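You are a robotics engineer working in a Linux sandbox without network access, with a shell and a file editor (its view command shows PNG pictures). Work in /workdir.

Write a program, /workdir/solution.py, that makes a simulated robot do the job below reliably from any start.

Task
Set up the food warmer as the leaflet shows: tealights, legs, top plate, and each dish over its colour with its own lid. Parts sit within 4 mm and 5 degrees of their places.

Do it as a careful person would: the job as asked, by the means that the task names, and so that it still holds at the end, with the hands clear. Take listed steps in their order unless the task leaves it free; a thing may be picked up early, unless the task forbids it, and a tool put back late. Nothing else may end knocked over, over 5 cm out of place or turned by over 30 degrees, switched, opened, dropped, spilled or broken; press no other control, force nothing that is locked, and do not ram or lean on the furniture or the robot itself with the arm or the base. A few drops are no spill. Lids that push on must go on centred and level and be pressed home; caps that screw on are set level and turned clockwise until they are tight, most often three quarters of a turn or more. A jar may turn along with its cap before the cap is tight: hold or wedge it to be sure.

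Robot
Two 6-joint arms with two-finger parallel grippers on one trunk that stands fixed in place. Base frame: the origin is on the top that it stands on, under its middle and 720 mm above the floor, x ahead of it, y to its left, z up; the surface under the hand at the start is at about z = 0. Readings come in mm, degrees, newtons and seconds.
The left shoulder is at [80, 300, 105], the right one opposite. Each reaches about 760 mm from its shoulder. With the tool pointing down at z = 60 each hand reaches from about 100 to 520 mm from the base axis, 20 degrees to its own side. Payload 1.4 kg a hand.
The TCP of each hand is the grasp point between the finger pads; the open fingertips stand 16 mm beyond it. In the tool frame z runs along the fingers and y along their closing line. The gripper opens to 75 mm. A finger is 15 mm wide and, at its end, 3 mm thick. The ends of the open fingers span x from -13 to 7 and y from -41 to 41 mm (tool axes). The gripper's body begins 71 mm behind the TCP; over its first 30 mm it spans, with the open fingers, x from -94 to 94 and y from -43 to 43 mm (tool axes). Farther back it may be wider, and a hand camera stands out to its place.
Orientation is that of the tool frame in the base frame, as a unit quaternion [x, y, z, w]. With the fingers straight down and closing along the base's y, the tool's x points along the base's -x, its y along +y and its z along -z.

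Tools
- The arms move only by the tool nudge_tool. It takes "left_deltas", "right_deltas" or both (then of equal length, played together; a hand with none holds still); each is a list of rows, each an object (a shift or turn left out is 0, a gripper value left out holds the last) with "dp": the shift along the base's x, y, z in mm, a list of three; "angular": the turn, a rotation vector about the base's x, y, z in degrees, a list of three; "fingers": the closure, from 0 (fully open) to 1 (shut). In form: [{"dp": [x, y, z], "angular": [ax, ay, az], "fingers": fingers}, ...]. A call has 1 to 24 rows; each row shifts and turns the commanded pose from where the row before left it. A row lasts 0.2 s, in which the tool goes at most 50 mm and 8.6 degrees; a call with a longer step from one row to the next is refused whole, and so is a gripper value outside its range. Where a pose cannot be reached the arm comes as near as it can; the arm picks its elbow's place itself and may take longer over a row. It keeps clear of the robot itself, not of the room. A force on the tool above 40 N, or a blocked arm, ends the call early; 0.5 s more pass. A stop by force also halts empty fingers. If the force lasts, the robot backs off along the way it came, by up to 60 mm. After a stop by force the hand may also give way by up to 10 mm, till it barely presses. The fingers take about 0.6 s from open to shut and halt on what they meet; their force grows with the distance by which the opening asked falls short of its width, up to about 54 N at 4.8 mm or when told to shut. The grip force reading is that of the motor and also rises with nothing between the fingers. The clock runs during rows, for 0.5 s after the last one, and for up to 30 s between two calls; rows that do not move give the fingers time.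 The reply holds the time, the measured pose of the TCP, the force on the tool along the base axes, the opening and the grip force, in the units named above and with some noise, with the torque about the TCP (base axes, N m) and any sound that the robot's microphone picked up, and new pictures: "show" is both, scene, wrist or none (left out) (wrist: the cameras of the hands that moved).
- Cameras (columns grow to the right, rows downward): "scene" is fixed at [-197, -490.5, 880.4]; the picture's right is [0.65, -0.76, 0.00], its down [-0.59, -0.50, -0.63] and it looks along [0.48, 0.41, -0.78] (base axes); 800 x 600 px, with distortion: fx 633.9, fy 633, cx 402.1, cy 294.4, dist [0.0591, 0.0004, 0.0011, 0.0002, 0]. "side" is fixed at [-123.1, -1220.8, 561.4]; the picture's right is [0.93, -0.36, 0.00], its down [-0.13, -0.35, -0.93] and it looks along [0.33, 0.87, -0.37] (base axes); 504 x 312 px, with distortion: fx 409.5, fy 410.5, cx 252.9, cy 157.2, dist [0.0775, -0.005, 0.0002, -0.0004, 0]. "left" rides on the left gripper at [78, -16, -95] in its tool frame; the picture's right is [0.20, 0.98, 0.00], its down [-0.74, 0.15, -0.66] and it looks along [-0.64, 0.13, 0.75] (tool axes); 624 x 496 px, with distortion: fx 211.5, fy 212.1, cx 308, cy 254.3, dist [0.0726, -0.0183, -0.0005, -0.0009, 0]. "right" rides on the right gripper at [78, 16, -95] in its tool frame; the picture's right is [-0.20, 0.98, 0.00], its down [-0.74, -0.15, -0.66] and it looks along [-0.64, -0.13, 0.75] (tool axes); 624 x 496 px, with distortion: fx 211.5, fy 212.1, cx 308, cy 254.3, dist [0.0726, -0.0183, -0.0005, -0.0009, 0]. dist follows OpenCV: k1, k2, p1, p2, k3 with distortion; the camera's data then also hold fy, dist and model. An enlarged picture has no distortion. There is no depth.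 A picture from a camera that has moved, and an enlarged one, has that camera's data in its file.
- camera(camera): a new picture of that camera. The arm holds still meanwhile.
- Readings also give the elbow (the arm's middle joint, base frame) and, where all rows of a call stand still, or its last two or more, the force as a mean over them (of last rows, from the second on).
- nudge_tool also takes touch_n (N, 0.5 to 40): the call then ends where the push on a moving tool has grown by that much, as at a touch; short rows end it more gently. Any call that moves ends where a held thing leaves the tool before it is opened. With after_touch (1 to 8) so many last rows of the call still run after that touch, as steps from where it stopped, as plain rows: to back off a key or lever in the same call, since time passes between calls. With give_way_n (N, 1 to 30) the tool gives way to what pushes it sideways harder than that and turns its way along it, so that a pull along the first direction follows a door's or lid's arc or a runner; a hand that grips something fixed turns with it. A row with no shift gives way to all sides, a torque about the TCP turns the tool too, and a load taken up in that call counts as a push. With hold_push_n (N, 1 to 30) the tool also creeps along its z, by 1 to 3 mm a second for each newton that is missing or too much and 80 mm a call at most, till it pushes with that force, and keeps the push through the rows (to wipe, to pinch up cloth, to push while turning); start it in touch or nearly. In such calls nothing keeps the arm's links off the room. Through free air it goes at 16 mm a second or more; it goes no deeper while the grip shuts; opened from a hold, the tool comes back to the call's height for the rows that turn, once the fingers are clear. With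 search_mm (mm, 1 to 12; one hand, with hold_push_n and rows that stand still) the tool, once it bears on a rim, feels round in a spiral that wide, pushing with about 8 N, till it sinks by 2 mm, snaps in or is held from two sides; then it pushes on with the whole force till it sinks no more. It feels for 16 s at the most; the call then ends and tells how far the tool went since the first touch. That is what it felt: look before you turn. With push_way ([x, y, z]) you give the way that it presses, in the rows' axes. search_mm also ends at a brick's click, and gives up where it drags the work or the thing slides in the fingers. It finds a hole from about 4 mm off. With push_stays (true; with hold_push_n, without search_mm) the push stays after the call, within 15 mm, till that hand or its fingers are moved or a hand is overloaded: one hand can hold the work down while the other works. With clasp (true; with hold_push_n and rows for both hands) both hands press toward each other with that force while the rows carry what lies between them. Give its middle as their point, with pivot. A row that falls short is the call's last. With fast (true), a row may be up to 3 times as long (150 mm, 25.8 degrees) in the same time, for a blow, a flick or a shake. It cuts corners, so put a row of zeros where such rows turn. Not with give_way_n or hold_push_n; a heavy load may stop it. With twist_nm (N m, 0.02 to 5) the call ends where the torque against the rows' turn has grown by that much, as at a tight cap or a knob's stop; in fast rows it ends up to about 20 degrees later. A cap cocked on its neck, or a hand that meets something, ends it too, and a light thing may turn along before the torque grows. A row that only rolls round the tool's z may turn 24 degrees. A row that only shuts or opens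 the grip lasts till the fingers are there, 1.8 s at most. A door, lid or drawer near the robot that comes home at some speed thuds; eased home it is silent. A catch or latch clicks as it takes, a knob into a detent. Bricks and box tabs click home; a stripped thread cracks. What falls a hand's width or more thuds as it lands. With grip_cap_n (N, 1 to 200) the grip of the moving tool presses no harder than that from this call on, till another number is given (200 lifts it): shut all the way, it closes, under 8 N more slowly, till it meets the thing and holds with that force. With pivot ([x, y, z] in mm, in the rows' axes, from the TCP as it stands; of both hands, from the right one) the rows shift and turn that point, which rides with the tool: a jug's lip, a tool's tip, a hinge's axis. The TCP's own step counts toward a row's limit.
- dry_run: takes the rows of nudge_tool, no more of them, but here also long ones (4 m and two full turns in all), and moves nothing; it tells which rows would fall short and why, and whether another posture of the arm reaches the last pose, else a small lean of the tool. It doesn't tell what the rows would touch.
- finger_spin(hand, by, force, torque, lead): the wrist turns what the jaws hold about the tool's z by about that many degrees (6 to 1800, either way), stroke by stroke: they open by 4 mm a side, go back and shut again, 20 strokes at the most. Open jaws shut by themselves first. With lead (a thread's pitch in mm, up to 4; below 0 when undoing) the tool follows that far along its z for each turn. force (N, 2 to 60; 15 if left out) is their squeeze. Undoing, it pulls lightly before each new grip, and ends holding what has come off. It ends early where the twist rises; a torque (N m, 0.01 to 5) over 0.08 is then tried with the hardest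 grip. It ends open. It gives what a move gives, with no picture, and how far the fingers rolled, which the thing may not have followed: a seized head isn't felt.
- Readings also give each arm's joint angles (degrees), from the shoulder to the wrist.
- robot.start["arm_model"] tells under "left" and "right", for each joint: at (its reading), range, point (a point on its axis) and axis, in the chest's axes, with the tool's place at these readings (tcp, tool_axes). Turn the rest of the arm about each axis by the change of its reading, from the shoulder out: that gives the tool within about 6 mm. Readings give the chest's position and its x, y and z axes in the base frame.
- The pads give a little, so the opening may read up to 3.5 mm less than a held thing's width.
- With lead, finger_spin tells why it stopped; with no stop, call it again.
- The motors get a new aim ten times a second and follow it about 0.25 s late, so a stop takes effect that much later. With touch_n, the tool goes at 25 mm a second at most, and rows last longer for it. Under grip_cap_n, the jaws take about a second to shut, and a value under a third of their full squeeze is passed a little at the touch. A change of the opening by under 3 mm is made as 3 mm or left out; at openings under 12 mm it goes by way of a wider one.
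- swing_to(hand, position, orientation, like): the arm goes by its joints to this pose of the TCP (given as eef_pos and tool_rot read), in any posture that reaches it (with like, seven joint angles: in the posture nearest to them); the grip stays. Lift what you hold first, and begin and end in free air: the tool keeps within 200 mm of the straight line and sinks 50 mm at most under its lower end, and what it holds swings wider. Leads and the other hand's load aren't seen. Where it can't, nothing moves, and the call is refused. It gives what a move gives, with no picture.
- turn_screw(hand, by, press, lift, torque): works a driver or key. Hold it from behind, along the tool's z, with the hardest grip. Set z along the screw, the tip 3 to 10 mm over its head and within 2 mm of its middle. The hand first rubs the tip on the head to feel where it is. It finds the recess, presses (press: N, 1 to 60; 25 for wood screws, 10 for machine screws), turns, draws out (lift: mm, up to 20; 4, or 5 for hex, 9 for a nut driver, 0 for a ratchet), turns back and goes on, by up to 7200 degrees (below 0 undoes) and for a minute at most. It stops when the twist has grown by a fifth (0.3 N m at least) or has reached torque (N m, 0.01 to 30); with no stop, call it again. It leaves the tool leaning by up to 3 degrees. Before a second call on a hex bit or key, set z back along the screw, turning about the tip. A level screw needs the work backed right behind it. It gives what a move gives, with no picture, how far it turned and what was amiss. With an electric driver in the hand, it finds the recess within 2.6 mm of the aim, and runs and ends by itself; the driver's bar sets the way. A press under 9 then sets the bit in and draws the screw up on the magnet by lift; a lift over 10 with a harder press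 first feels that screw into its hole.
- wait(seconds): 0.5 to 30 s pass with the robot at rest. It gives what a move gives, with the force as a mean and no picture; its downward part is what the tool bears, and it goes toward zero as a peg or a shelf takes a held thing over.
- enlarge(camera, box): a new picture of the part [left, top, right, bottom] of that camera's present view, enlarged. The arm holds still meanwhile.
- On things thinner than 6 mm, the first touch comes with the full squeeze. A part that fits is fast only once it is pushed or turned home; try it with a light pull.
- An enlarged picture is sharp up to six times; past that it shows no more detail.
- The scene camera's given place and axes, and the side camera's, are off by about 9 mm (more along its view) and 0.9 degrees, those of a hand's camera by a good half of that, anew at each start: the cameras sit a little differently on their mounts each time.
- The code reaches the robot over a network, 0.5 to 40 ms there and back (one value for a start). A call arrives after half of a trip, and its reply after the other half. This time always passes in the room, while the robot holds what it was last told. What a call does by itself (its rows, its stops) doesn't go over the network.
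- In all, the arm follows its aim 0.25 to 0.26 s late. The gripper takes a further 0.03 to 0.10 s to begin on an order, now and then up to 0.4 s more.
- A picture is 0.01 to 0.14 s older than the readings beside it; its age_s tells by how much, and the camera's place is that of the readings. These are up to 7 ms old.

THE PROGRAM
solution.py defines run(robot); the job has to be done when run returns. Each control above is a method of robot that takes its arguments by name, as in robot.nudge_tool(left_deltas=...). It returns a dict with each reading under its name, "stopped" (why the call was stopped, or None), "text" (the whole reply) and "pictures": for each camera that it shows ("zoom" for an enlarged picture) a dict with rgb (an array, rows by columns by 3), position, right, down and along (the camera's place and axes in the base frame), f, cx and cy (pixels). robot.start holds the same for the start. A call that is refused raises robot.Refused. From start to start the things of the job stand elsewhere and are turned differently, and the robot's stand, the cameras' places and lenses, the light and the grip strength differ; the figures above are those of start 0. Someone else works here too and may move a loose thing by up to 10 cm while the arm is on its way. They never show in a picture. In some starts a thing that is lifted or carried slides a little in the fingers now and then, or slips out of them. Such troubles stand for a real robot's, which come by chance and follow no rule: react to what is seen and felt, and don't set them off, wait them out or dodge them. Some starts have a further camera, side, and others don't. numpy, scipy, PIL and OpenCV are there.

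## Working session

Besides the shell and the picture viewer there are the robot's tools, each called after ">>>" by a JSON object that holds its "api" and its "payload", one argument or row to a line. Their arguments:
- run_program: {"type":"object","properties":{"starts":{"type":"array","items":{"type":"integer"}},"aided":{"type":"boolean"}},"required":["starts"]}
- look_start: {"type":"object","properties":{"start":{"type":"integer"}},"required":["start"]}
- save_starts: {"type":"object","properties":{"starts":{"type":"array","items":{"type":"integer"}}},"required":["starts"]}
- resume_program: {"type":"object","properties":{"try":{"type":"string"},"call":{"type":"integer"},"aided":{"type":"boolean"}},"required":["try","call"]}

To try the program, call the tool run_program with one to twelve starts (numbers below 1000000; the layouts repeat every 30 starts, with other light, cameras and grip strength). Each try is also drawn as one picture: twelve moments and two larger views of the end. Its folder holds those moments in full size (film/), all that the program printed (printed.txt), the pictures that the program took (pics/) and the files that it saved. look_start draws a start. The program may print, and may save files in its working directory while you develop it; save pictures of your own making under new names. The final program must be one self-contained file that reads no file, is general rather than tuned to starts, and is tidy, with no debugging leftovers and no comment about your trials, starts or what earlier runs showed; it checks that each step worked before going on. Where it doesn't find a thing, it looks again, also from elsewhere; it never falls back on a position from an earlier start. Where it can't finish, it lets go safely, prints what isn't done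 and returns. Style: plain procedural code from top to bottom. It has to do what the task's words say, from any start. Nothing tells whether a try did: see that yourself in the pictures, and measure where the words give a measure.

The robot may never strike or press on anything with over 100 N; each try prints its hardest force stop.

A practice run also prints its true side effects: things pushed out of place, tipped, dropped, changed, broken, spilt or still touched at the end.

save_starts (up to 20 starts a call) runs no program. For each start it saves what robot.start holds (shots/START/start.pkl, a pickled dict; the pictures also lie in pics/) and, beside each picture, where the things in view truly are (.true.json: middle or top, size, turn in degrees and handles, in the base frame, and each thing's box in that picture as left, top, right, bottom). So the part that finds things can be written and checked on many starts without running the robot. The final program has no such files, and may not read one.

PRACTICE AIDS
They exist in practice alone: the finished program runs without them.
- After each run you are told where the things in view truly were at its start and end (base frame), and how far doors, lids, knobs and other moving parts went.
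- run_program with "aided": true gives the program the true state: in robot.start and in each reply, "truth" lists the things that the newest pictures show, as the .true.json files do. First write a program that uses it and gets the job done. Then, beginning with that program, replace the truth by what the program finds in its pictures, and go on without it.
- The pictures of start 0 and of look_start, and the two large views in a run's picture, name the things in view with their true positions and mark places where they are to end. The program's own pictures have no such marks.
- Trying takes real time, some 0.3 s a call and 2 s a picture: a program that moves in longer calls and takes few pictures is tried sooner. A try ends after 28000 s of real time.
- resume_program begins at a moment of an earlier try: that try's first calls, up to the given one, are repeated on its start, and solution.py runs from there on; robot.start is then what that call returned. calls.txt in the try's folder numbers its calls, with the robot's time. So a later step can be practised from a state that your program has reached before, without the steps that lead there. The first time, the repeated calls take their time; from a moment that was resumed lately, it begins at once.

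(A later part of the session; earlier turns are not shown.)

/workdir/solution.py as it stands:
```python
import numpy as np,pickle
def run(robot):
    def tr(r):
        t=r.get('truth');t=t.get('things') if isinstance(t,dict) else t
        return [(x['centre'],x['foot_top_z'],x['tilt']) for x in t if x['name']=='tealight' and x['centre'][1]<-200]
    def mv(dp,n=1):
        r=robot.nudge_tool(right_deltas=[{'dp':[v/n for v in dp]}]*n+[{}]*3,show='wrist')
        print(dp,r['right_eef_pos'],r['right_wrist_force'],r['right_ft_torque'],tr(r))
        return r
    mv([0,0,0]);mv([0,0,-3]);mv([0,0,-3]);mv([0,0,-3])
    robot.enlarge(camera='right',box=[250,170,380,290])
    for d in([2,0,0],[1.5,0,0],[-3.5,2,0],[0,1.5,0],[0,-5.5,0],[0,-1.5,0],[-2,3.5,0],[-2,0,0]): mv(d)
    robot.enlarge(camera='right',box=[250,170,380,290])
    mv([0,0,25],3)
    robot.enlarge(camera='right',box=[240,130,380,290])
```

```bash
cd /workdir && ls && cat build.sh && wc -l src/*.py && cat src/1_models.py
```

```text
ba.pkl
build.sh
collect_body.py
core.py
crops.py
dv.py
fake.py
geo.py
jl.py
kin.py
lg.sh
mounts.pkl
pics
runs
shots
solution.py
src
start0
t1.py
t2.py
t3.py
t4.py
t5.py
t6.py
t7.py
tmp
vis.py
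#!/bin/bash
cd /workdir; cat src/[0-9]_*.py > solution.py; cp solution.py core.py
if [ "$1" = dev ]; then cat src/dev.py >> solution.py; fi
  249 src/1_models.py
  307 src/2_vision.py
  137 src/3_arms.py
  221 src/4_motion.py
  136 src/5_look.py
  280 src/6_job.py
  119 src/dev.py
 1449 total
"""Sets up the food warmer: tealights, legs, top plate, dishes, lids.

The outlines of the known parts are fitted to the hand cameras' pictures. That tells where the parts are and
where the hands truly are, and the difference from the motors' readings is learnt on the way. Lengths are in mm,
angles in degrees, and a pose is a 4 x 4 matrix in the base frame.
"""
from itertools import product

import cv2
import numpy as np
from numpy.linalg import inv, norm
from scipy.linalg import block_diag
from scipy.spatial import Delaunay
from scipy.spatial.transform import Rotation

SIDES = ("left", "right")
COLOURS = ("red", "yellow", "green")


# ---------------------------------------------------------------------------------------------------- poses

def pose(position=(0, 0, 0), rotation=np.eye(3)):
    T = np.zeros(np.broadcast_shapes(np.shape(position)[:-1], np.shape(rotation)[:-2]) + (4, 4))
    T[..., :3, :3], T[..., :3, 3], T[..., 3, 3] = rotation, position, 1
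    return T


def turn(degrees):
    degrees = np.asarray(degrees, float)
    return Rotation.from_rotvec(degrees.reshape(-1, 3), degrees=True).as_matrix().reshape(degrees.shape + (3,))


def upright(x, y, z, yaw=0.0):
    return pose((x, y, z), turn((0, 0, yaw)))


def yaw_of(T):
    return np.degrees(np.arctan2(T[1, 0], T[0, 0]))


def levelled(T):
    return upright(*T[:3, 3], yaw_of(T))


def tilt_of(T):
    return np.degrees(np.arccos(np.clip(T[2, 2], -1, 1)))


def apply(T, points):
    if T.ndim > 2:
        return np.asarray(points, float) @ T[..., :3, :3].swapaxes(-1, -2) + T[..., None, :3, 3]
    return np.asarray(points, float) @ T[:3, :3].T + T[:3, 3]


def shifted(T, step):
    """T moved by step[:3] and turned about its own origin by step[3:], both in base axes."""
    step = np.asarray(step, float)
    return pose(T[..., :3, 3] + step[..., :3], turn(step[..., 3:]) @ T[..., :3, :3])


def raised(T, height):
    return pose(np.multiply.outer(height, (0, 0, 1))) @ T


def spun(angles):
    return pose(rotation=turn(np.multiply.outer(angles, (0, 0, 1))))


def gap(goal, T):
    """The step that takes T to goal."""
    rotation = Rotation.from_matrix(goal[:3, :3] @ T[:3, :3].T)
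    return np.r_[goal[:3, 3] - T[:3, 3], rotation.as_rotvec(degrees=True)]


# ---------------------------------------------------------------------------------------------------- meshes

# For each paint its usual colour, and how far its brightness and its two colour balances stray from that.
PAINTS = {
    "table": ((160, 146, 136), (0.25, 0.08, 0.10)), "wood": ((155, 119, 77), (0.22, 0.07, 0.11)),
    "black": ((47, 41, 37), (0.28, 0.12, 0.16)), "steel": ((127, 111, 92), (0.20, 0.07, 0.09)),
    "walnut": ((78, 46, 25), (0.22, 0.14, 0.22)), "brass": ((125, 84, 22), (0.25, 0.14, 0.35)),
    "wax": ((190, 170, 143), (0.17, 0.07, 0.11)), "glaze": ((132, 119, 102), (0.30, 0.10, 0.16)),
    "red": ((145, 47, 36), (0.28, 0.42, 0.20)), "yellow": ((180, 130, 30), (0.25, 0.12, 0.45)),
    "green": ((56, 95, 45), (0.28, 0.28, 0.25)), "finger": ((52, 47, 44), (0.28, 0.12, 0.16)),
    "foil": ((110, 88, 62), (1, 1, 1)), "unknown": ((128, 128, 128), (1, 1, 1)),
}
PAINT_ID = {name: i for i, name in enumerate(PAINTS)}
UNSURE = [PAINT_ID["foil"], PAINT_ID["unknown"]]
GLOSSY = [PAINT_ID["black"], PAINT_ID["walnut"], PAINT_ID["steel"]]


def circle(radius, z, centre=(0, 0), n=36):
    angles = np.arange(n) * 2 * np.pi / n
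    radius *= 1 + (np.pi / n) ** 2 / 3
    return np.c_[centre[0] + radius * np.cos(angles), centre[1] + radius * np.sin(angles), np.full(n, z)]


def rectangle(x0, x1, y0, y1, z):
    return np.array([(x0, y0, z), (x1, y0, z), (x1, y1, z), (x0, y1, z)], float)


def loft(rings, paints):
    """A skin over anticlockwise rings of points, listed from the bottom up, as points, faces and their paints."""
    n = len(rings[0])
    faces, face_paints = [], []
    for level in range(len(rings) - 1):
        for i in range(n):
            a, b = level * n + i, level * n + (i + 1) % n
            faces += [(a, b, b + n), (a, b + n, a + n)]
            face_paints += [PAINT_ID[paints if isinstance(paints, str) else paints[level]]] * 2
    return np.vstack(rings), np.array(faces), np.array(face_paints)


def lathe(profile, paints, centre=(0, 0), n=36):
    return loft([circle(radius, z, centre, n) for radius, z in profile], paints)


def solid(rings, paint):
    bottom, top = (np.tile(rings[i].mean(axis=0), (len(rings[i]), 1)) for i in (0, -1))
    return loft([bottom] + rings + [top], paint)


def box(x0, x1, y0, y1, z0, z1, paint):
    return solid([rectangle(x0, x1, y0, y1, z) for z in (z0, z1)], paint)


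def sheet(border, holes, paint):
    """A flat piece with round holes."""
    points = np.vstack([border] + holes)
    faces = Delaunay(points[:, :2]).simplices
    ring_of = np.concatenate([np.full(len(ring), i) for i, ring in enumerate([border] + holes)])[faces]
    faces = faces[(ring_of.min(axis=1) == 0) | (ring_of.min(axis=1) != ring_of.max(axis=1))]
    return points, faces, np.full(len(faces), PAINT_ID[paint])


def mesh(*pieces):
    """Joins pieces into one shape that knows its edges and the faces beside each."""
    offsets = np.cumsum([0] + [len(piece[0]) for piece in pieces])
    points, merged = np.unique(np.vstack([piece[0] for piece in pieces]).round(4) + 0.0, axis=0, return_inverse=True)
    faces = merged.ravel()[np.vstack([piece[1] + offset for piece, offset in zip(pieces, offsets)])]
    normals = np.cross(points[faces[:, 1]] - points[faces[:, 0]], points[faces[:, 2]] - points[faces[:, 0]])
    real = norm(normals, axis=1) > 1e-6
    beside = {}
    for i, face in enumerate(faces[real]):
        for k in range(3):
            beside.setdefault(tuple(sorted((face[k], face[k - 1]))), []).append(i)
    middle = (points.min(axis=0) + points.max(axis=0)) / 2
    return {"points": points, "faces": faces[real], "normals": normals[real],
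            "paints": np.concatenate([piece[2] for piece in pieces])[real],
            "edges": np.array(list(beside)), "beside": np.array([(pair[0], pair[-1]) for pair in beside.values()]),
            "middle": middle, "radius": norm(points - middle, axis=1).max()}


# ---------------------------------------------------------------------------------------------------- the kit
# A part's own frame has its origin under its middle. Board, base and plate are long along y, a leg along x.

BOARD_TOP = 8.0
BOARD_HALF = (165, 460)
BASE_TOP = 14.0
BAYS = (98, 0, -98)
SLOTS = (158, -158)
MARK_X = -50
LEG_HEIGHT = 75.0
PLATE_THICKNESS = 4.0
PLATE_RAILS = 12.0
HANDLES = (172, -172)
HANDLE_HEIGHT = 35.0
DISH_UNDER_RIM = 34.0
DISH_HEIGHT = 38.0
LID_SKIRT = 8.0
LEAFLET_LEAN = 24.0


def shape_of(kind, colour=None):
    """The mesh of a part. For the base, colour lists the marks of its bays."""
    if kind == "board":
        return mesh(box(-164.7, 164.7, -459.6, 459.6, -BOARD_TOP, 0, "wood"))
    if kind == "base":
        marks = [sheet(rectangle(MARK_X - 5, MARK_X + 5, y - 25, y + 25, BASE_TOP + 0.3), [], paint)
                 for y, paint in zip(BAYS, colour or ())]
        slots = [box(-50, 50, y - 11.5, y + 11.5, BASE_TOP, 26, "black") for y in SLOTS]
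        return mesh(box(-59.5, 59.5, -179.6, 179.6, 0, BASE_TOP, "black"), *marks, *slots)
    if kind == "plate":
        top = PLATE_THICKNESS + 0.2
        holes = [circle(39, top, (0, y)) for y in BAYS]
        holes += [circle(4.4, top, (x, y), 8) for x in (-36, 36) for y in SLOTS]
        handles = [box(x0, x1, y - 4.5, y + 4.5, z0, z1, "unknown") for y in HANDLES
                   for x0, x1, z0, z1 in ((-33, 33, 30, 40), (-33, -24, 4, 29), (24, 33, 4, 29))]
        return mesh(sheet(rectangle(-56, 56, -180, 180, top), holes, "steel"), *handles)
    if kind == "dish":
        profile = [(0, 0), (32.5, 0), (37.5, 34), (45.9, 34), (45.9, 38), (34.8, 38.3), (30, 3), (0, 3)]
        return mesh(lathe(profile, ["foil", "foil", colour, colour, colour, "glaze", "glaze"]))
    if kind == "lid":
        profile = [(0, 0), (32, 0), (33, 8), (41.8, 8), (41.8, 10.4), (24, 16), (5, 19), (5, 30), (10.5, 32.5),
                   (10.5, 39.5), (7, 42), (0, 42)]
        return mesh(lathe(profile, [colour] * 6 + ["foil"] + ["black"] * 4, n=32))
    if kind == "tealight":
        return mesh(lathe([(0, 0), (19, 0), (18.5, 16.5), (0, 16.5)], ["foil", "foil", "wax"], n=24))
    pins = [lathe([(3.3, LEG_HEIGHT), (3.3, 87.5), (1.5, 89.6), (0, 89.6)], "brass", (x, 0), 8) for x in (-36, 36)]
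    return mesh(box(-45, 45, -7, 7, 0, LEG_HEIGHT + 0.2, "walnut"), *pins)


# The room that a part takes, as upright blocks: x, y, half length, half width, rounding, bottom, top.
# The first block of the board, the base and the plate is a floor that the fingertips may come down to.
BLOCKS = {
    "board": [(0, 0, 2000, 2000, 0, -60, PLATE_RAILS)],
    "base": [(0, 0, 60, 180, 0, 0, BASE_TOP)] + [(0, y, 50, 12, 0, 0, 26) for y in SLOTS],
    "plate": [(0, 0, 56, 180, 0, 0, PLATE_THICKNESS)] + [(0, y, 33, 5, 0, 0, 40) for y in HANDLES],
    "dish": [(0, 0, 0, 0, 46, 0, DISH_HEIGHT)],
    "lid": [(0, 0, 0, 0, 42, 0, 17), (0, 0, 0, 0, 11, 0, 42)],
    "tealight": [(0, 0, 0, 0, 19, 0, 20)],
    "leg": [(0, 0, 45, 7, 0, 0, LEG_HEIGHT), (0, 0, 40, 6, 0, 0, 90)],
}
FLOORS = ("board", "base", "plate")
ROUND = ("dish", "lid", "tealight")

# Where a part's own paint should (weight > 0) and shouldn't show: weight, height, a rectangle (x, y, half length,
# half width) and the band of distances from that rectangle's border.
TEMPLATES = {
    "board": [(1, 0, (0, 0, *BOARD_HALF), (-30, 0)), (-1, 0, (0, 0, *BOARD_HALF), (5, 30))],
    "base": [(1, 14, (0, 0, 60, 180), (-60, -3)), (-1, 14, (0, 0, 60, 180), (6, 22))],
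    "plate": [(1, 4, (0, 0, 56, 180), (-15, -2)), (-0.55, 4, (0, 0, 56, 180), (3, 15))]
             + [(-0.15, 4, (0, y, 0, 0), (0, 35)) for y in BAYS],
    "dish": [(1, 38, (0, 0, 0, 0), (36, 45)), (-0.7, 38, (0, 0, 0, 0), (0, 31)), (-0.3, 38, (0, 0, 0, 0), (50, 58))],
    "lid": [(1, 12, (0, 0, 0, 0), (20, 40)), (-1, 12, (0, 0, 0, 0), (46, 54))],
    "tealight": [(1, 16, (0, 0, 0, 0), (0, 16)), (-1, 16, (0, 0, 0, 0), (22, 28))],
    "leg": [(1 / 3, z, (0, 0, 42, 4), (-5, 1)) for z in (20, 45, 72)] + [(-0.4, 95, (0, 0, 25, 4), (-5, 1))]
           + [(-0.3, 72, (x, 0, 0, 0), (0, 5)) for x in (-55, 55)],
}
OWN_PAINT = {"board": "wood", "base": "black", "plate": "steel", "tealight": "wax", "leg": "walnut"}

# A finger's cross sections in the tool frame: z, from x, to x, and from y, to y beyond its pad.
FINGER = [(-58, -45, 5.5, 3.6, 27.3), (-45, -42, 5.7, 2.8, 21.8), (-25, -40, 6, 1.6, 12.9),
          (-6, -24, 5, 0.1, 6.8), (10, -11.8, 6, 0, 3.7), (16, -5.2, 5.7, 0, 2.5)]
FINGERTIP = 16.0
FULL_OPENING = 75.0


def gripper_shape(opening):
    fingers = [solid([rectangle(x0, x1, *sorted((way * (opening / 2 + y0), way * (opening / 2 + y1))), z)
                      for z, x0, x1, y0, y1 in FINGER], "finger") for way in (1, -1)]
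    return mesh(*fingers, box(-100, 12, -68, 68, -150, -54, "unknown"))


def distance_to_rectangle(x, y, half_x, half_y):
    x, y = np.abs(x) - half_x, np.abs(y) - half_y
    return np.hypot(np.maximum(x, 0), np.maximum(y, 0)) + np.minimum(np.maximum(x, y), 0)
```

```bash
cd /workdir && cat src/2_vision.py src/3_arms.py
```

```text
# ---------------------------------------------------------------------------------------------------- pictures

def tones(rgb):
    """Brightness and two colour balances, on a scale on which exposure and colour cast only add a constant."""
    logs = np.log(np.asarray(rgb, np.float32) + 12)
    return logs @ np.array([[0.2, 1.2, 0.0], [0.2, -1.2, 1.2], [0.2, 0.0, -1.2]], np.float32)


TONES = tones([colour for colour, _ in PAINTS.values()])
SPREADS = np.array([spread for _, spread in PAINTS.values()])


def camera_of(picture):
    axes = np.array([picture["right"], picture["down"], picture["along"]]).T
    return pose(picture["position"], Rotation.from_matrix(axes).as_matrix())


def lens_of(picture):
    K = np.array([[picture["f"], 0, picture["cx"]], [0, picture.get("fy", picture["f"]), picture["cy"]], [0, 0, 1]])
    return K, np.array(picture.get("dist", np.zeros(5)), float)


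def project(lens, points):
    """Pixels of points in the camera's frame; those far outside the view become -1000."""
    K, (k1, k2, p1, p2, _) = lens
    z = np.maximum(points[..., 2], 1e-3)
    x, y = points[..., 0] / z, points[..., 1] / z
    rr = x * x + y * y
    radial = 1 + k1 * rr + k2 * rr * rr
    u = K[0, 0] * (x * radial + 2 * p1 * x * y + p2 * (rr + 2 * x * x)) + K[0, 2]
    v = K[1, 1] * (y * radial + p1 * (rr + 2 * y * y) + 2 * p2 * x * y) + K[1, 2]
    return np.where((rr < 3.2)[..., None], np.stack([u, v], axis=-1), -1000.0)


def rays_of(lens, pixels):
    flat = cv2.undistortPoints(np.asarray(pixels, float).reshape(-1, 1, 2), *lens).reshape(-1, 2)
    return np.c_[flat, np.ones(len(flat))]


def sample(image, pixels):
    pixels = pixels.astype(np.float32)
    return cv2.remap(image, pixels[..., 0], pixels[..., 1], cv2.INTER_LINEAR)


def likeness(view, paint):
    """How much each pixel looks like that paint, from 0 to 1."""
    off = (view["tones"] - view["cast"] - TONES[PAINT_ID[paint]]) / SPREADS[PAINT_ID[paint]]
    return (1 / (1 + (np.sum(off * off, axis=-1) / 3) ** 3)).astype(np.float32)


def colour_cast(views):
    """What a camera adds to all tones, judged by the board's wood, the commonest colour of its sort."""
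    off = np.vstack([view["tones"][:240:4, ::4].reshape(-1, 3) for view in views]) - TONES[PAINT_ID["wood"]]
    middle = np.zeros(3)
    for width in (2.0, 1.5, 1.0, 1.0, 1.0):
        middle = np.median(off[norm((off - middle) / (0.3, 0.1, 0.14), axis=1) < width], axis=0)
    return middle


def trace(scene, rays):
    """For each ray the depth, the index in the scene and the paint of the first face that it meets."""
    depth = np.full(len(rays), 1e5)
    owner = np.full(len(rays), -1)
    paint = np.full(len(rays), PAINT_ID["table"])
    unit = rays / norm(rays, axis=1, keepdims=True)
    for index, (shape, T) in enumerate(scene):
        near = np.flatnonzero(norm(np.cross(unit, apply(T, shape["middle"])), axis=1) < shape["radius"])
        corners = apply(T, shape["points"])[shape["faces"]]
        front = np.flatnonzero(np.linalg.det(corners) < -1e-3)
        if len(near) and len(front):
            weights = rays[near].astype(np.float32) @ inv(corners[front]).astype(np.float32).transpose(2, 1, 0)
            closeness = np.where(weights.min(axis=0) >= -1e-9, weights.sum(axis=0), 0)
            reach = 1 / np.maximum(closeness.max(axis=1), 1e-6)
            first = reach < depth[near]
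            depth[near[first]], owner[near[first]] = reach[first], index
            paint[near[first]] = shape["paints"][front[closeness.argmax(axis=1)[first]]]
    return depth, owner, paint


def outline(shape, T, focal, spacing=6):
    """Points along the silhouette and the paint borders of a shape at T, their directions and their weights."""
    sight, size = inv(T)[:3, 3] - shape["points"][shape["faces"]].mean(axis=1), norm(shape["normals"], axis=1)
    slant = np.sum(shape["normals"] * sight, axis=1) / size / norm(sight, axis=1)
    facing = slant > 0
    mirroring = np.isin(shape["paints"], GLOSSY) & (size > 600) & (slant < 0.22)
    sure = facing & ~np.isin(shape["paints"], UNSURE) & ~mirroring
    a, b = shape["beside"].T
    border = (a == b) | (facing[a] != facing[b]) | (shape["paints"][a] != shape["paints"][b])
    ends = shape["points"][shape["edges"][border & (sure[a] | sure[b])]]
    start, along = ends[:, 0], ends[:, 1] - ends[:, 0]
    length = norm(along, axis=1)
    shares = length * focal / np.maximum(norm(apply(T, start + along / 2), axis=1), 60) / spacing
    counts = np.minimum(np.ceil(shares), 120).astype(int)
    edge = np.repeat(np.arange(len(ends)), counts)
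    fraction = (np.arange(len(edge)) - np.repeat(np.cumsum(counts) - counts, counts) + 0.5) / counts[edge]
    return (start[edge] + along[edge] * fraction[:, None], along[edge] / length[edge, None],
            np.minimum(shares / counts, 1)[edge])


def expected_edges(view, scene, count):
    """The edges of the scene's first so many shapes that should show, with the paints on their two sides."""
    height, width = view["rgb"].shape[:2]
    table = []
    for index, (shape, T) in enumerate(scene[:count]):
        local, direction, weight = outline(shape, T, view["lens"][0][0, 0])
        table.append(np.c_[np.full(len(local), index), weight, apply(T, local), apply(T, local + 0.2 * direction)])
    table = np.vstack(table)
    pixels = project(view["lens"], table[:, 2:5])
    tangents = project(view["lens"], table[:, 5:8]) - pixels
    inside = np.all((pixels > 6) & (pixels < (width - 7, height - 7)), axis=1) & (norm(tangents, axis=1) > 1e-6)
    if not inside.any():
        return None
    table, pixels, tangents = table[inside], pixels[inside], tangents[inside]
    index, depth = table[:, 0].astype(int), table[:, 4]
    normals = tangents[:, ::-1] * (1, -1) / norm(tangents, axis=1, keepdims=True)
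    probes = pixels + np.array([-3.0, -0.6, 0.6, 3.0])[:, None, None] * normals
    reach, owner, paint = (a.reshape(4, -1) for a in trace(scene, rays_of(view["lens"], probes)))
    own = (owner[1:3] == index) & (np.abs(reach[1:3] - depth) < 4 + 0.03 * depth)
    clean = own.any(axis=0) & (reach[1:3].min(axis=0) > 0.97 * depth - 4)
    clean &= (paint[0] == paint[1]) & (paint[2] == paint[3]) & ~(paint == PAINT_ID["unknown"]).any(axis=0)
    clean &= norm(TONES[paint[1]] - TONES[paint[2]], axis=1) > 0.15
    flip = ~own[0] | np.isin(paint[1], UNSURE)
    edges = {"index": index, "weight": table[:, 1], "points": table[:, 2:5], "pixels": pixels,
             "normals": np.where(flip[:, None], -normals, normals),
             "inner": np.where(flip, paint[2], paint[1]), "outer": np.where(flip, paint[1], paint[2])}
    return {key: value[clean] for key, value in edges.items()} if clean.any() else None


def match_edges(view, edges, reach):
    """How far along its normal (pixels, up to its reach) the picture shows each expected edge, and how clearly."""
    widest = np.ceil(reach.max()) + 3
    steps = np.arange(-widest, widest + 0.1, 0.5)
    normals = edges["normals"][:, None]
    line = edges["pixels"][:, None] + steps[:, None] * normals
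    colours = sum(sample(view["rgb"], line + side * normals[..., ::-1] * (1, -1)) for side in (-1.2, 0, 1.2)) / 3
    tone = tones(colours) - view["cast"]
    change = tone[:, 8:] - tone[:, :-8]
    expected = TONES[edges["outer"]] - TONES[edges["inner"]]
    size = norm(expected, axis=1, keepdims=True)
    along = np.einsum("nsc,nc->ns", change, expected / size)
    across = norm(change - along[..., None] * (expected / size)[:, None], axis=2)
    any_backdrop = (edges["inner"] == PAINT_ID["finger"])[:, None]
    contrast = np.where(any_backdrop, norm(change, axis=2) / 0.5, (along - 0.4 * across) / size)
    off_tone = norm((tone[:, :-8] - TONES[edges["inner"]][:, None]) / SPREADS[edges["inner"]][:, None], axis=2)
    score = contrast / (1 + (off_tone / 3) ** 4)
    peak = (score[:, 1:-1] >= score[:, :-2]) & (score[:, 1:-1] >= score[:, 2:])
    peak &= np.abs(steps[5:-5]) <= reach[:, None] + 0.5
    nearness = np.exp(-0.5 * (steps[5:-5] / (reach[:, None] + 1)) ** 2)
    best = np.argmax(np.where(peak, np.minimum(score[:, 1:-1], 0.8) * nearness, -1), axis=1)
    rows = np.arange(len(best))
    window = colours[rows[:, None], best[:, None] + np.arange(11)]
    jump = window[:, -2:].mean(axis=1) - window[:, :2].mean(axis=1)
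    slope = np.einsum("nsc,nc->ns", np.diff(window, axis=1), jump)
    slope = np.maximum(slope - 0.25 * slope.max(axis=1, keepdims=True), 0) + 1e-9
    offset = steps[best + 5] + slope @ (np.arange(10) - 4.5) * 0.5 / slope.sum(axis=1)
    return offset, np.clip((score[rows, best + 1] - 0.15) / 0.3, 0, 1) * peak[rows, best]


def edge_rates(view, edges, camera, pivots):
    """Pixels that each edge moves along its normal for each mm and degree of a step about its pivot."""
    moves = [project(view["lens"], edges["points"] + 0.01 * axis) - edges["pixels"] for axis in np.eye(3)]
    rates = np.sum(np.array(moves) * edges["normals"], axis=2).T / 0.01 @ camera[:3, :3].T
    return np.c_[rates, np.radians(np.cross(apply(camera, edges["points"]) - pivots, rates))]


def fit(views, doubt, things, reaches):
    """Fits the hands' poses in the views and the things' poses to the pictures.

    doubt is the covariance of the views' poses, and a thing's slack tells how far it may be off. Returns the
    poses of the views and then the things, their covariance, and for each thing how much of its outline should
    show and which share of that does.
    """
    first = [view["tool"] for view in views] + [thing["T"] for thing in things]
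    poses = list(first)
    prior = block_diag(doubt, *[np.diag(np.square(thing["slack"])) for thing in things])
    prior_weight = information = inv(prior)
    shown, support = np.zeros(len(things)), np.zeros(len(things))
    for widest in reaches:
        found = []
        for v, view in enumerate(views):
            camera = poses[v] @ view["mount"]
            scene = [(thing["shape"], inv(camera) @ T) for thing, T in zip(things, poses[len(views):])]
            edges = expected_edges(view, scene + view["in_front"], len(things))
            if edges is not None:
                rates = np.zeros((len(edges["index"]), len(poses), 6))
                column = len(views) + edges["index"]
                rates[:, v] = -edge_rates(view, edges, camera, poses[v][:3, 3])
                rates[np.arange(len(column)), column] = edge_rates(view, edges, camera, np.array(poses)[column, :3, 3])
                rates = rates.reshape(len(column), -1)
                reach = np.minimum(widest, 2 + 2.5 * np.sqrt(np.sum(rates @ prior * rates, axis=1)))
                found.append((rates, *match_edges(view, edges, reach), reach, edges["weight"], edges["index"]))
        if not found:
            break
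        rates, offset, clarity, reach, weight, index = (np.concatenate(column) for column in zip(*found))
        pull = prior_weight @ np.concatenate([gap(a, b) for a, b in zip(first, poses)])
        step = np.zeros(len(prior))
        for shrink in 0.9 * 0.75 ** np.arange(6):
            scale = np.maximum(reach * shrink, 0.9)
            trust = weight * clarity / (1 + ((offset - rates @ step) / scale) ** 2) ** 2 / np.minimum(scale, 2) ** 2
            information = prior_weight + rates.T @ (rates * trust[:, None])
            step = np.linalg.solve(information, pull + rates.T @ (trust * offset))
        poses = [shifted(T, part) for T, part in zip(poses, step.reshape(-1, 6))]
        matched = (clarity > 0.3) & (np.abs(offset - rates @ step) < 1.3)
        shown = np.bincount(index, weight, len(things))
        support = np.bincount(index, weight * matched, len(things)) / np.maximum(shown, 1e-6)
    return poses, inv(information), shown, support


# ---------------------------------------------------------------------------------------------------- finding things

CELL = 3.0
GROUND = np.stack(np.meshgrid(np.arange(0, 720, CELL), np.arange(-690, 690, CELL), indexing="ij"), axis=-1)

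# How far a pose may be off: x, y, z in mm, then the turns about x, y, z in degrees.
FIXED = (0.01,) * 6
SETTLED = (0.3, 0.3, 0.05, 0.02, 0.02, 0.1)
NEAR = (1.5, 1.5, 0.05, 0.02, 0.02, 1)
ROUGH = (8, 8, 0.05, 0.02, 0.02, 5)
GRIPPED = (1, 1, 0.7, 1.5, 1.5, 1.5)
LOOSE = (3, 3, 2.5, 3, 3, 3)
TUMBLED = (8, 8, 8, 10, 10, 10)


def slack_for(kind, slack):
    """A round thing's turn doesn't show, and a long thing is seldom far off in angle."""
    scale = (1, 1, 1, 1, 1, 0.001) if kind in ROUND else (1, 1, 1, 0.4, 1, 0.4) if kind in FLOORS else 1
    return np.maximum(np.multiply(slack, scale), 0.01)


def new_thing(name, kind, colour=None):
    return {"name": name, "kind": kind, "colour": colour, "shape": shape_of(kind, colour), "T": None, "seen": False}


def ground_map(views, likenesses, z):
    """The likeness that the views give to each cell of the level plane at z, and whether any of them sees it."""
    total, weights = np.zeros(GROUND.shape[:2], np.float32), np.zeros(GROUND.shape[:2], np.float32)
    for view, like in zip(views, likenesses):
        points = apply(inv(view["tool"] @ view["mount"]), np.dstack([GROUND, np.full(GROUND.shape[:2], z)]))
        pixels = project(view["lens"], points)
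        weight = sample(view["free"], pixels) * 1e5 / np.sum(points * points, axis=-1)
        total += weight * sample(like, pixels)
        weights += weight
    return total / np.maximum(weights, 1e-3), weights > 0.05


def guesses(views, thing, floor):
    """Poses at which the pictures' colours speak for such a thing standing on a floor that high, best first."""
    kind, template = thing["kind"], TEMPLATES[thing["kind"]]
    likenesses = [likeness(view, OWN_PAINT.get(kind, thing["colour"])) for view in views]
    maps = {z: ground_map(views, likenesses, floor + z) for z in {entry[1] for entry in template}}
    yaws = [0] if kind in ROUND else range(-30, 31, 2) if kind == "board" else range(-90, 90, 5)
    half = int(thing["shape"]["radius"] / CELL) + 12
    x, y = np.mgrid[-half:half + 1, -half:half + 1] * CELL
    scores = np.zeros((len(yaws),) + GROUND.shape[:2], np.float32)
    for score, yaw in zip(scores, np.radians(yaws)):
        u, v = x * np.cos(yaw) + y * np.sin(yaw), y * np.cos(yaw) - x * np.sin(yaw)
        for weight, z, (mid_x, mid_y, half_x, half_y), (near, far) in template:
            distance = distance_to_rectangle(u - mid_x, v - mid_y, half_x, half_y)
            band = ((distance >= near) & (distance <= far)).astype(np.float32)
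            like, seen = maps[z]
            like = np.where(seen, like, np.float32(0.15))
            score += weight / band.sum() * cv2.filter2D(like, -1, band, borderType=cv2.BORDER_CONSTANT)
    best = scores.max(axis=0)
    peaks = np.argwhere((best == cv2.dilate(best, np.ones((9, 9)))) & (best > 0.2))
    peaks = sorted(map(tuple, peaks), key=lambda peak: -best[peak])
    return [upright(*GROUND[peak], floor, yaws[scores[(slice(None),) + peak].argmax()]) for peak in peaks]


def refit(views, thing, others, T, slack):
    """Fits one thing alone, from T on, with the cameras and the other things held still: its support and pose."""
    steady = [dict(view, in_front=view["in_front"] + [
        (other["shape"], inv(view["tool"] @ view["mount"]) @ other["T"]) for other in others]) for view in views]
    trial = dict(thing, T=T, slack=slack_for(thing["kind"], slack))
    reaches = (24, 16, 12, 8, 5, 3, 2) if slack == TUMBLED else (12, 8, 5, 3, 2)
    poses, _, shown, support = fit(steady, np.eye(6 * len(views)) * 0.002, [trial], reaches)
    return support[0] if shown[0] > 5 else 0, poses[-1]


def find(views, thing, others, floor):
    """Looks all over the views for the thing standing on a floor that high: its support and pose."""
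    tries = [(0, None)]
    for T in guesses(views, thing, floor):
        taken = any(other["kind"] == thing["kind"] and other["colour"] == thing["colour"] and
                    norm(other["T"][:2, 3] - T[:2, 3]) < 28 for other in others)
        on_board = all(distance_to_rectangle(*apply(inv(other["T"]), T[:3, 3])[:2], *BOARD_HALF) < 100
                       for other in others if other["kind"] == "board")
        if on_board and not taken and len(tries) < 4 and tries[-1][0] < 0.7:
            tries.append(refit(views, thing, others, T, ROUGH))
    return max(tries, key=lambda entry: entry[0])


def read_marks(views, base):
    """Turns the base's frame so that its marks lie at -x, and notes their colours bay by bay."""
    maps = {colour: ground_map(views, [likeness(view, colour) for view in views], base["T"][2, 3] + BASE_TOP)[0]
            for colour in COLOURS}
    for T in (base["T"], base["T"] @ upright(0, 0, 0, 180)):
        marks = []
        for y in BAYS:
            points = apply(T, [(MARK_X + dx, y + dy, 0) for dx in (-2, 0, 2) for dy in range(-18, 19, 4)])
            cells = (points[None, :, :2] - GROUND[0, 0])[..., ::-1] / CELL
            marks += [colour for colour in COLOURS if sample(maps[colour], cells).mean() > 0.3]
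        if sorted(marks) == sorted(COLOURS):
            base.update(T=T, colour=marks, shape=shape_of("base", marks))
            return True
    return False


# ---------------------------------------------------------------------------------------------------- arms

def read_tool(reply, side):
    return pose(reply[side + "_eef_pos"], Rotation.from_quat(reply[side + "_tool_rot"]).as_matrix())


def new_arm(start, side):
    """An arm's measures from the robot's own model, and what will be learnt about its errors."""
    model = start["arm_model"][side]
    points = np.array(model["point"])[[0, 1, 3, 4, 5, 6]] + start["chest position"]
    axes = np.array(model["axis"])[[0, 1, 3, 4, 5, 6]]
    tool = pose(np.add(model["tcp"], start["chest position"]), np.array(model["tool_axes"]).T)
    wrist = points[5] + axes[5] * np.dot(points[4] - points[5], axes[5])
    forearm = points[3] - points[2]
    read = read_tool(start, side)
    mount = inv(read) @ camera_of(start["pictures"][side])
    return {"side": side, "foot": points[0, :2], "shoulder": (norm(points[1, :2] - points[0, :2]), points[1, 2]),
            "upper": norm(points[2] - points[1]), "fore": norm(forearm), "drop": norm(points[3] - wrist),
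            "wrist": apply(inv(tool), wrist), "pitch_limit": model["range"][4][1], "roll_limit": model["range"][6][1],
            "pitch_zero": model["at"][4] - np.degrees(np.arcsin(forearm[2] / norm(forearm)) + np.arcsin(tool[2, 0])),
            "read_mount": mount, "mount": mount, "cast": np.zeros(3),
            "errors": np.zeros(15), "error_doubt": np.diag(np.square((2.5,) * 6 + (8,) * 3 + DRIFT)),
            "read": read, "last_look": read, "opening": start[side + "_opening"], "held": None, "in_hand": None,
            "outward": 1 if side == "left" else -1}


# What joint offsets and a steady shift leave unexplained of a hand's error, in mm and degrees.
DRIFT = (0.9, 0.9, 1.1, 0.3, 0.3, 0.25)


def posture(arm, T):
    """For tool poses: how the tool moves with each of the arm's errors, and how many degrees are to spare."""
    tcp, z = T[..., :3, 3], T[..., :3, 2]
    wrist = tcp + T[..., :3, :3] @ arm["wrist"]
    out = wrist - (*arm["foot"], 0)
    out[..., 2] = 0
    out /= norm(out, axis=-1, keepdims=True)
    up = np.broadcast_to((0, 0, 1.0), out.shape)
    across = np.cross(up, out)
    nod = np.cross(z, across)
    nod /= norm(nod, axis=-1, keepdims=True)
    shoulder = (*arm["foot"], arm["shoulder"][1]) + arm["shoulder"][0] * out
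    knuckle = wrist + arm["drop"] * np.cross(nod, across)
    span = norm(knuckle - shoulder, axis=-1)
    rise = np.arctan2((knuckle - shoulder)[..., 2], np.sum((knuckle - shoulder) * out, axis=-1))
    a, b = arm["upper"], arm["fore"]
    upper_rise = rise + np.arccos(np.clip((a * a + span * span - b * b) / (2 * a * span), -1, 1))
    fore_rise = rise - np.arccos(np.clip((b * b + span * span - a * a) / (2 * b * span), -1, 1))
    elbow = shoulder + a * (np.cos(upper_rise)[..., None] * out + np.sin(upper_rise)[..., None] * up)
    pitch = arm["pitch_zero"] + np.degrees(fore_rise - np.arcsin(nod[..., 2]))
    roll = np.degrees(np.arccos(np.clip(-np.sum(T[..., :3, 0] * nod, axis=-1), -1, 1)))
    bend = np.degrees(upper_rise - fore_rise)
    spare = np.minimum.reduce([arm["pitch_limit"] - pitch, arm["roll_limit"] - roll, (bend - 14) / 2, (145 - bend) / 2])
    joints = [(up, shoulder - arm["shoulder"][0] * out), (across, shoulder), (across, elbow), (across, knuckle),
              (nod, wrist), (z, wrist)]
    rates = np.stack([np.concatenate([np.radians(np.cross(axis, tcp - point)), axis], axis=-1)
                      for axis, point in joints], axis=-1)
    steady = np.broadcast_to(np.c_[np.eye(6)[:, :3], np.eye(6)], rates.shape[:-1] + (9,))
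    return np.concatenate([rates, steady], axis=-1), spare


def true_pose(arm, read):
    return shifted(read, posture(arm, read)[0] @ arm["errors"])


def reading_for(arm, T):
    """What the motors read when the tool truly is at T."""
    read = T
    for _ in range(3):
        read = shifted(T, -posture(arm, read)[0] @ arm["errors"])
    return read


def tool_of(arm):
    return true_pose(arm, arm["read"])


def spare_at(arm, T):
    return posture(arm, reading_for(arm, T))[1]


def forget_drift(arm):
    """What the last look told of the hand's drift holds the less, the farther the hand has moved since."""
    step = gap(arm["read"], arm["last_look"])
    keep = np.r_[np.ones(9), np.full(6, 0.9 * np.exp(-norm(step[:3]) / 200 - norm(step[3:]) / 60))]
    arm["errors"] = arm["errors"] * keep
    arm["error_doubt"] = arm["error_doubt"] * np.outer(keep, keep) + np.diag((1 - keep ** 2) * np.r_[[0] * 9, DRIFT] ** 2)
    arm["last_look"] = arm["read"]


def view_of(arm, picture):
    """A hand camera's picture, with the pose of the hand as far as it is known and the gripper in front."""
    read = camera_of(picture) @ inv(arm["read_mount"])
    rgb = picture["rgb"].astype(np.float32)
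    gripper = gripper_shape(arm["opening"])
    free = np.ones(rgb.shape[:2], np.float32)
    for face in project(lens_of(picture), apply(inv(arm["mount"]), gripper["points"]))[gripper["faces"]]:
        if face.min() > -500:
            cv2.fillConvexPoly(free, face.round().astype(np.int32), 0)
    free[int(0.78 * len(free)):] = 0
    return {"arm": arm, "rgb": rgb, "tones": tones(cv2.blur(rgb, (2, 2), anchor=(0, 0))), "lens": lens_of(picture),
            "cast": arm["cast"], "read": read, "tool": true_pose(arm, read), "mount": arm["mount"],
            "in_front": [(gripper, inv(arm["mount"]))], "free": cv2.erode(free, np.ones((7, 7)))}


def calibrate_mount(arm, pictures):
    """Finds how the camera truly sits on the hand, from where it shows the open fingers."""
    views = [dict(view_of(arm, picture), tool=np.eye(4), in_front=[]) for picture in pictures]
    fingers = {"shape": gripper_shape(arm["opening"]), "T": np.eye(4), "slack": (4, 4, 4, 0.3, 0.3, 0.3)}
    poses, _, _, support = fit(views, np.eye(6 * len(views)) * 1e-6, [fingers], (26, 18, 10, 5, 3, 2))
    arm["mount"] = inv(poses[-1]) @ arm["mount"]
    return support[0] > 0.5


def locate(arms, views, things, reaches):
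    """Fits the views and the things, and learns from it how the arms' readings err. Returns what fit tells."""
    rates = np.zeros((len(views), 6, len(arms), 15))
    for i, view in enumerate(views):
        view["tool"] = true_pose(view["arm"], view["read"])
        rates[i, :, SIDES.index(view["arm"]["side"])] = posture(view["arm"], view["read"])[0]
    rates = rates.reshape(6 * len(views), -1)
    error_doubt = block_diag(*[arms[side]["error_doubt"] for side in SIDES])
    own = np.tile(DRIFT, len(views)) * (0.7 if len(views) > 2 else 0.15)
    doubt = rates @ error_doubt @ rates.T + np.diag(own ** 2)
    poses, after, shown, support = fit(views, doubt, things, reaches)
    gain = error_doubt @ rates.T @ inv(doubt)
    lesson = gain @ np.concatenate([gap(T, view["read"]) - gap(view["tool"], view["read"])
                                    for T, view in zip(poses, views)])
    error_doubt -= gain @ (doubt - after[:len(doubt), :len(doubt)]) @ gain.T
    for i, side in enumerate(SIDES):
        arms[side]["errors"] = arms[side]["errors"] + lesson[15 * i:15 * i + 15]
        arms[side]["error_doubt"] = error_doubt[15 * i:15 * i + 15, 15 * i:15 * i + 15]
    for view, T in zip(views, poses):
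        view["tool"] = T
    return poses[len(views):], shown, support
```

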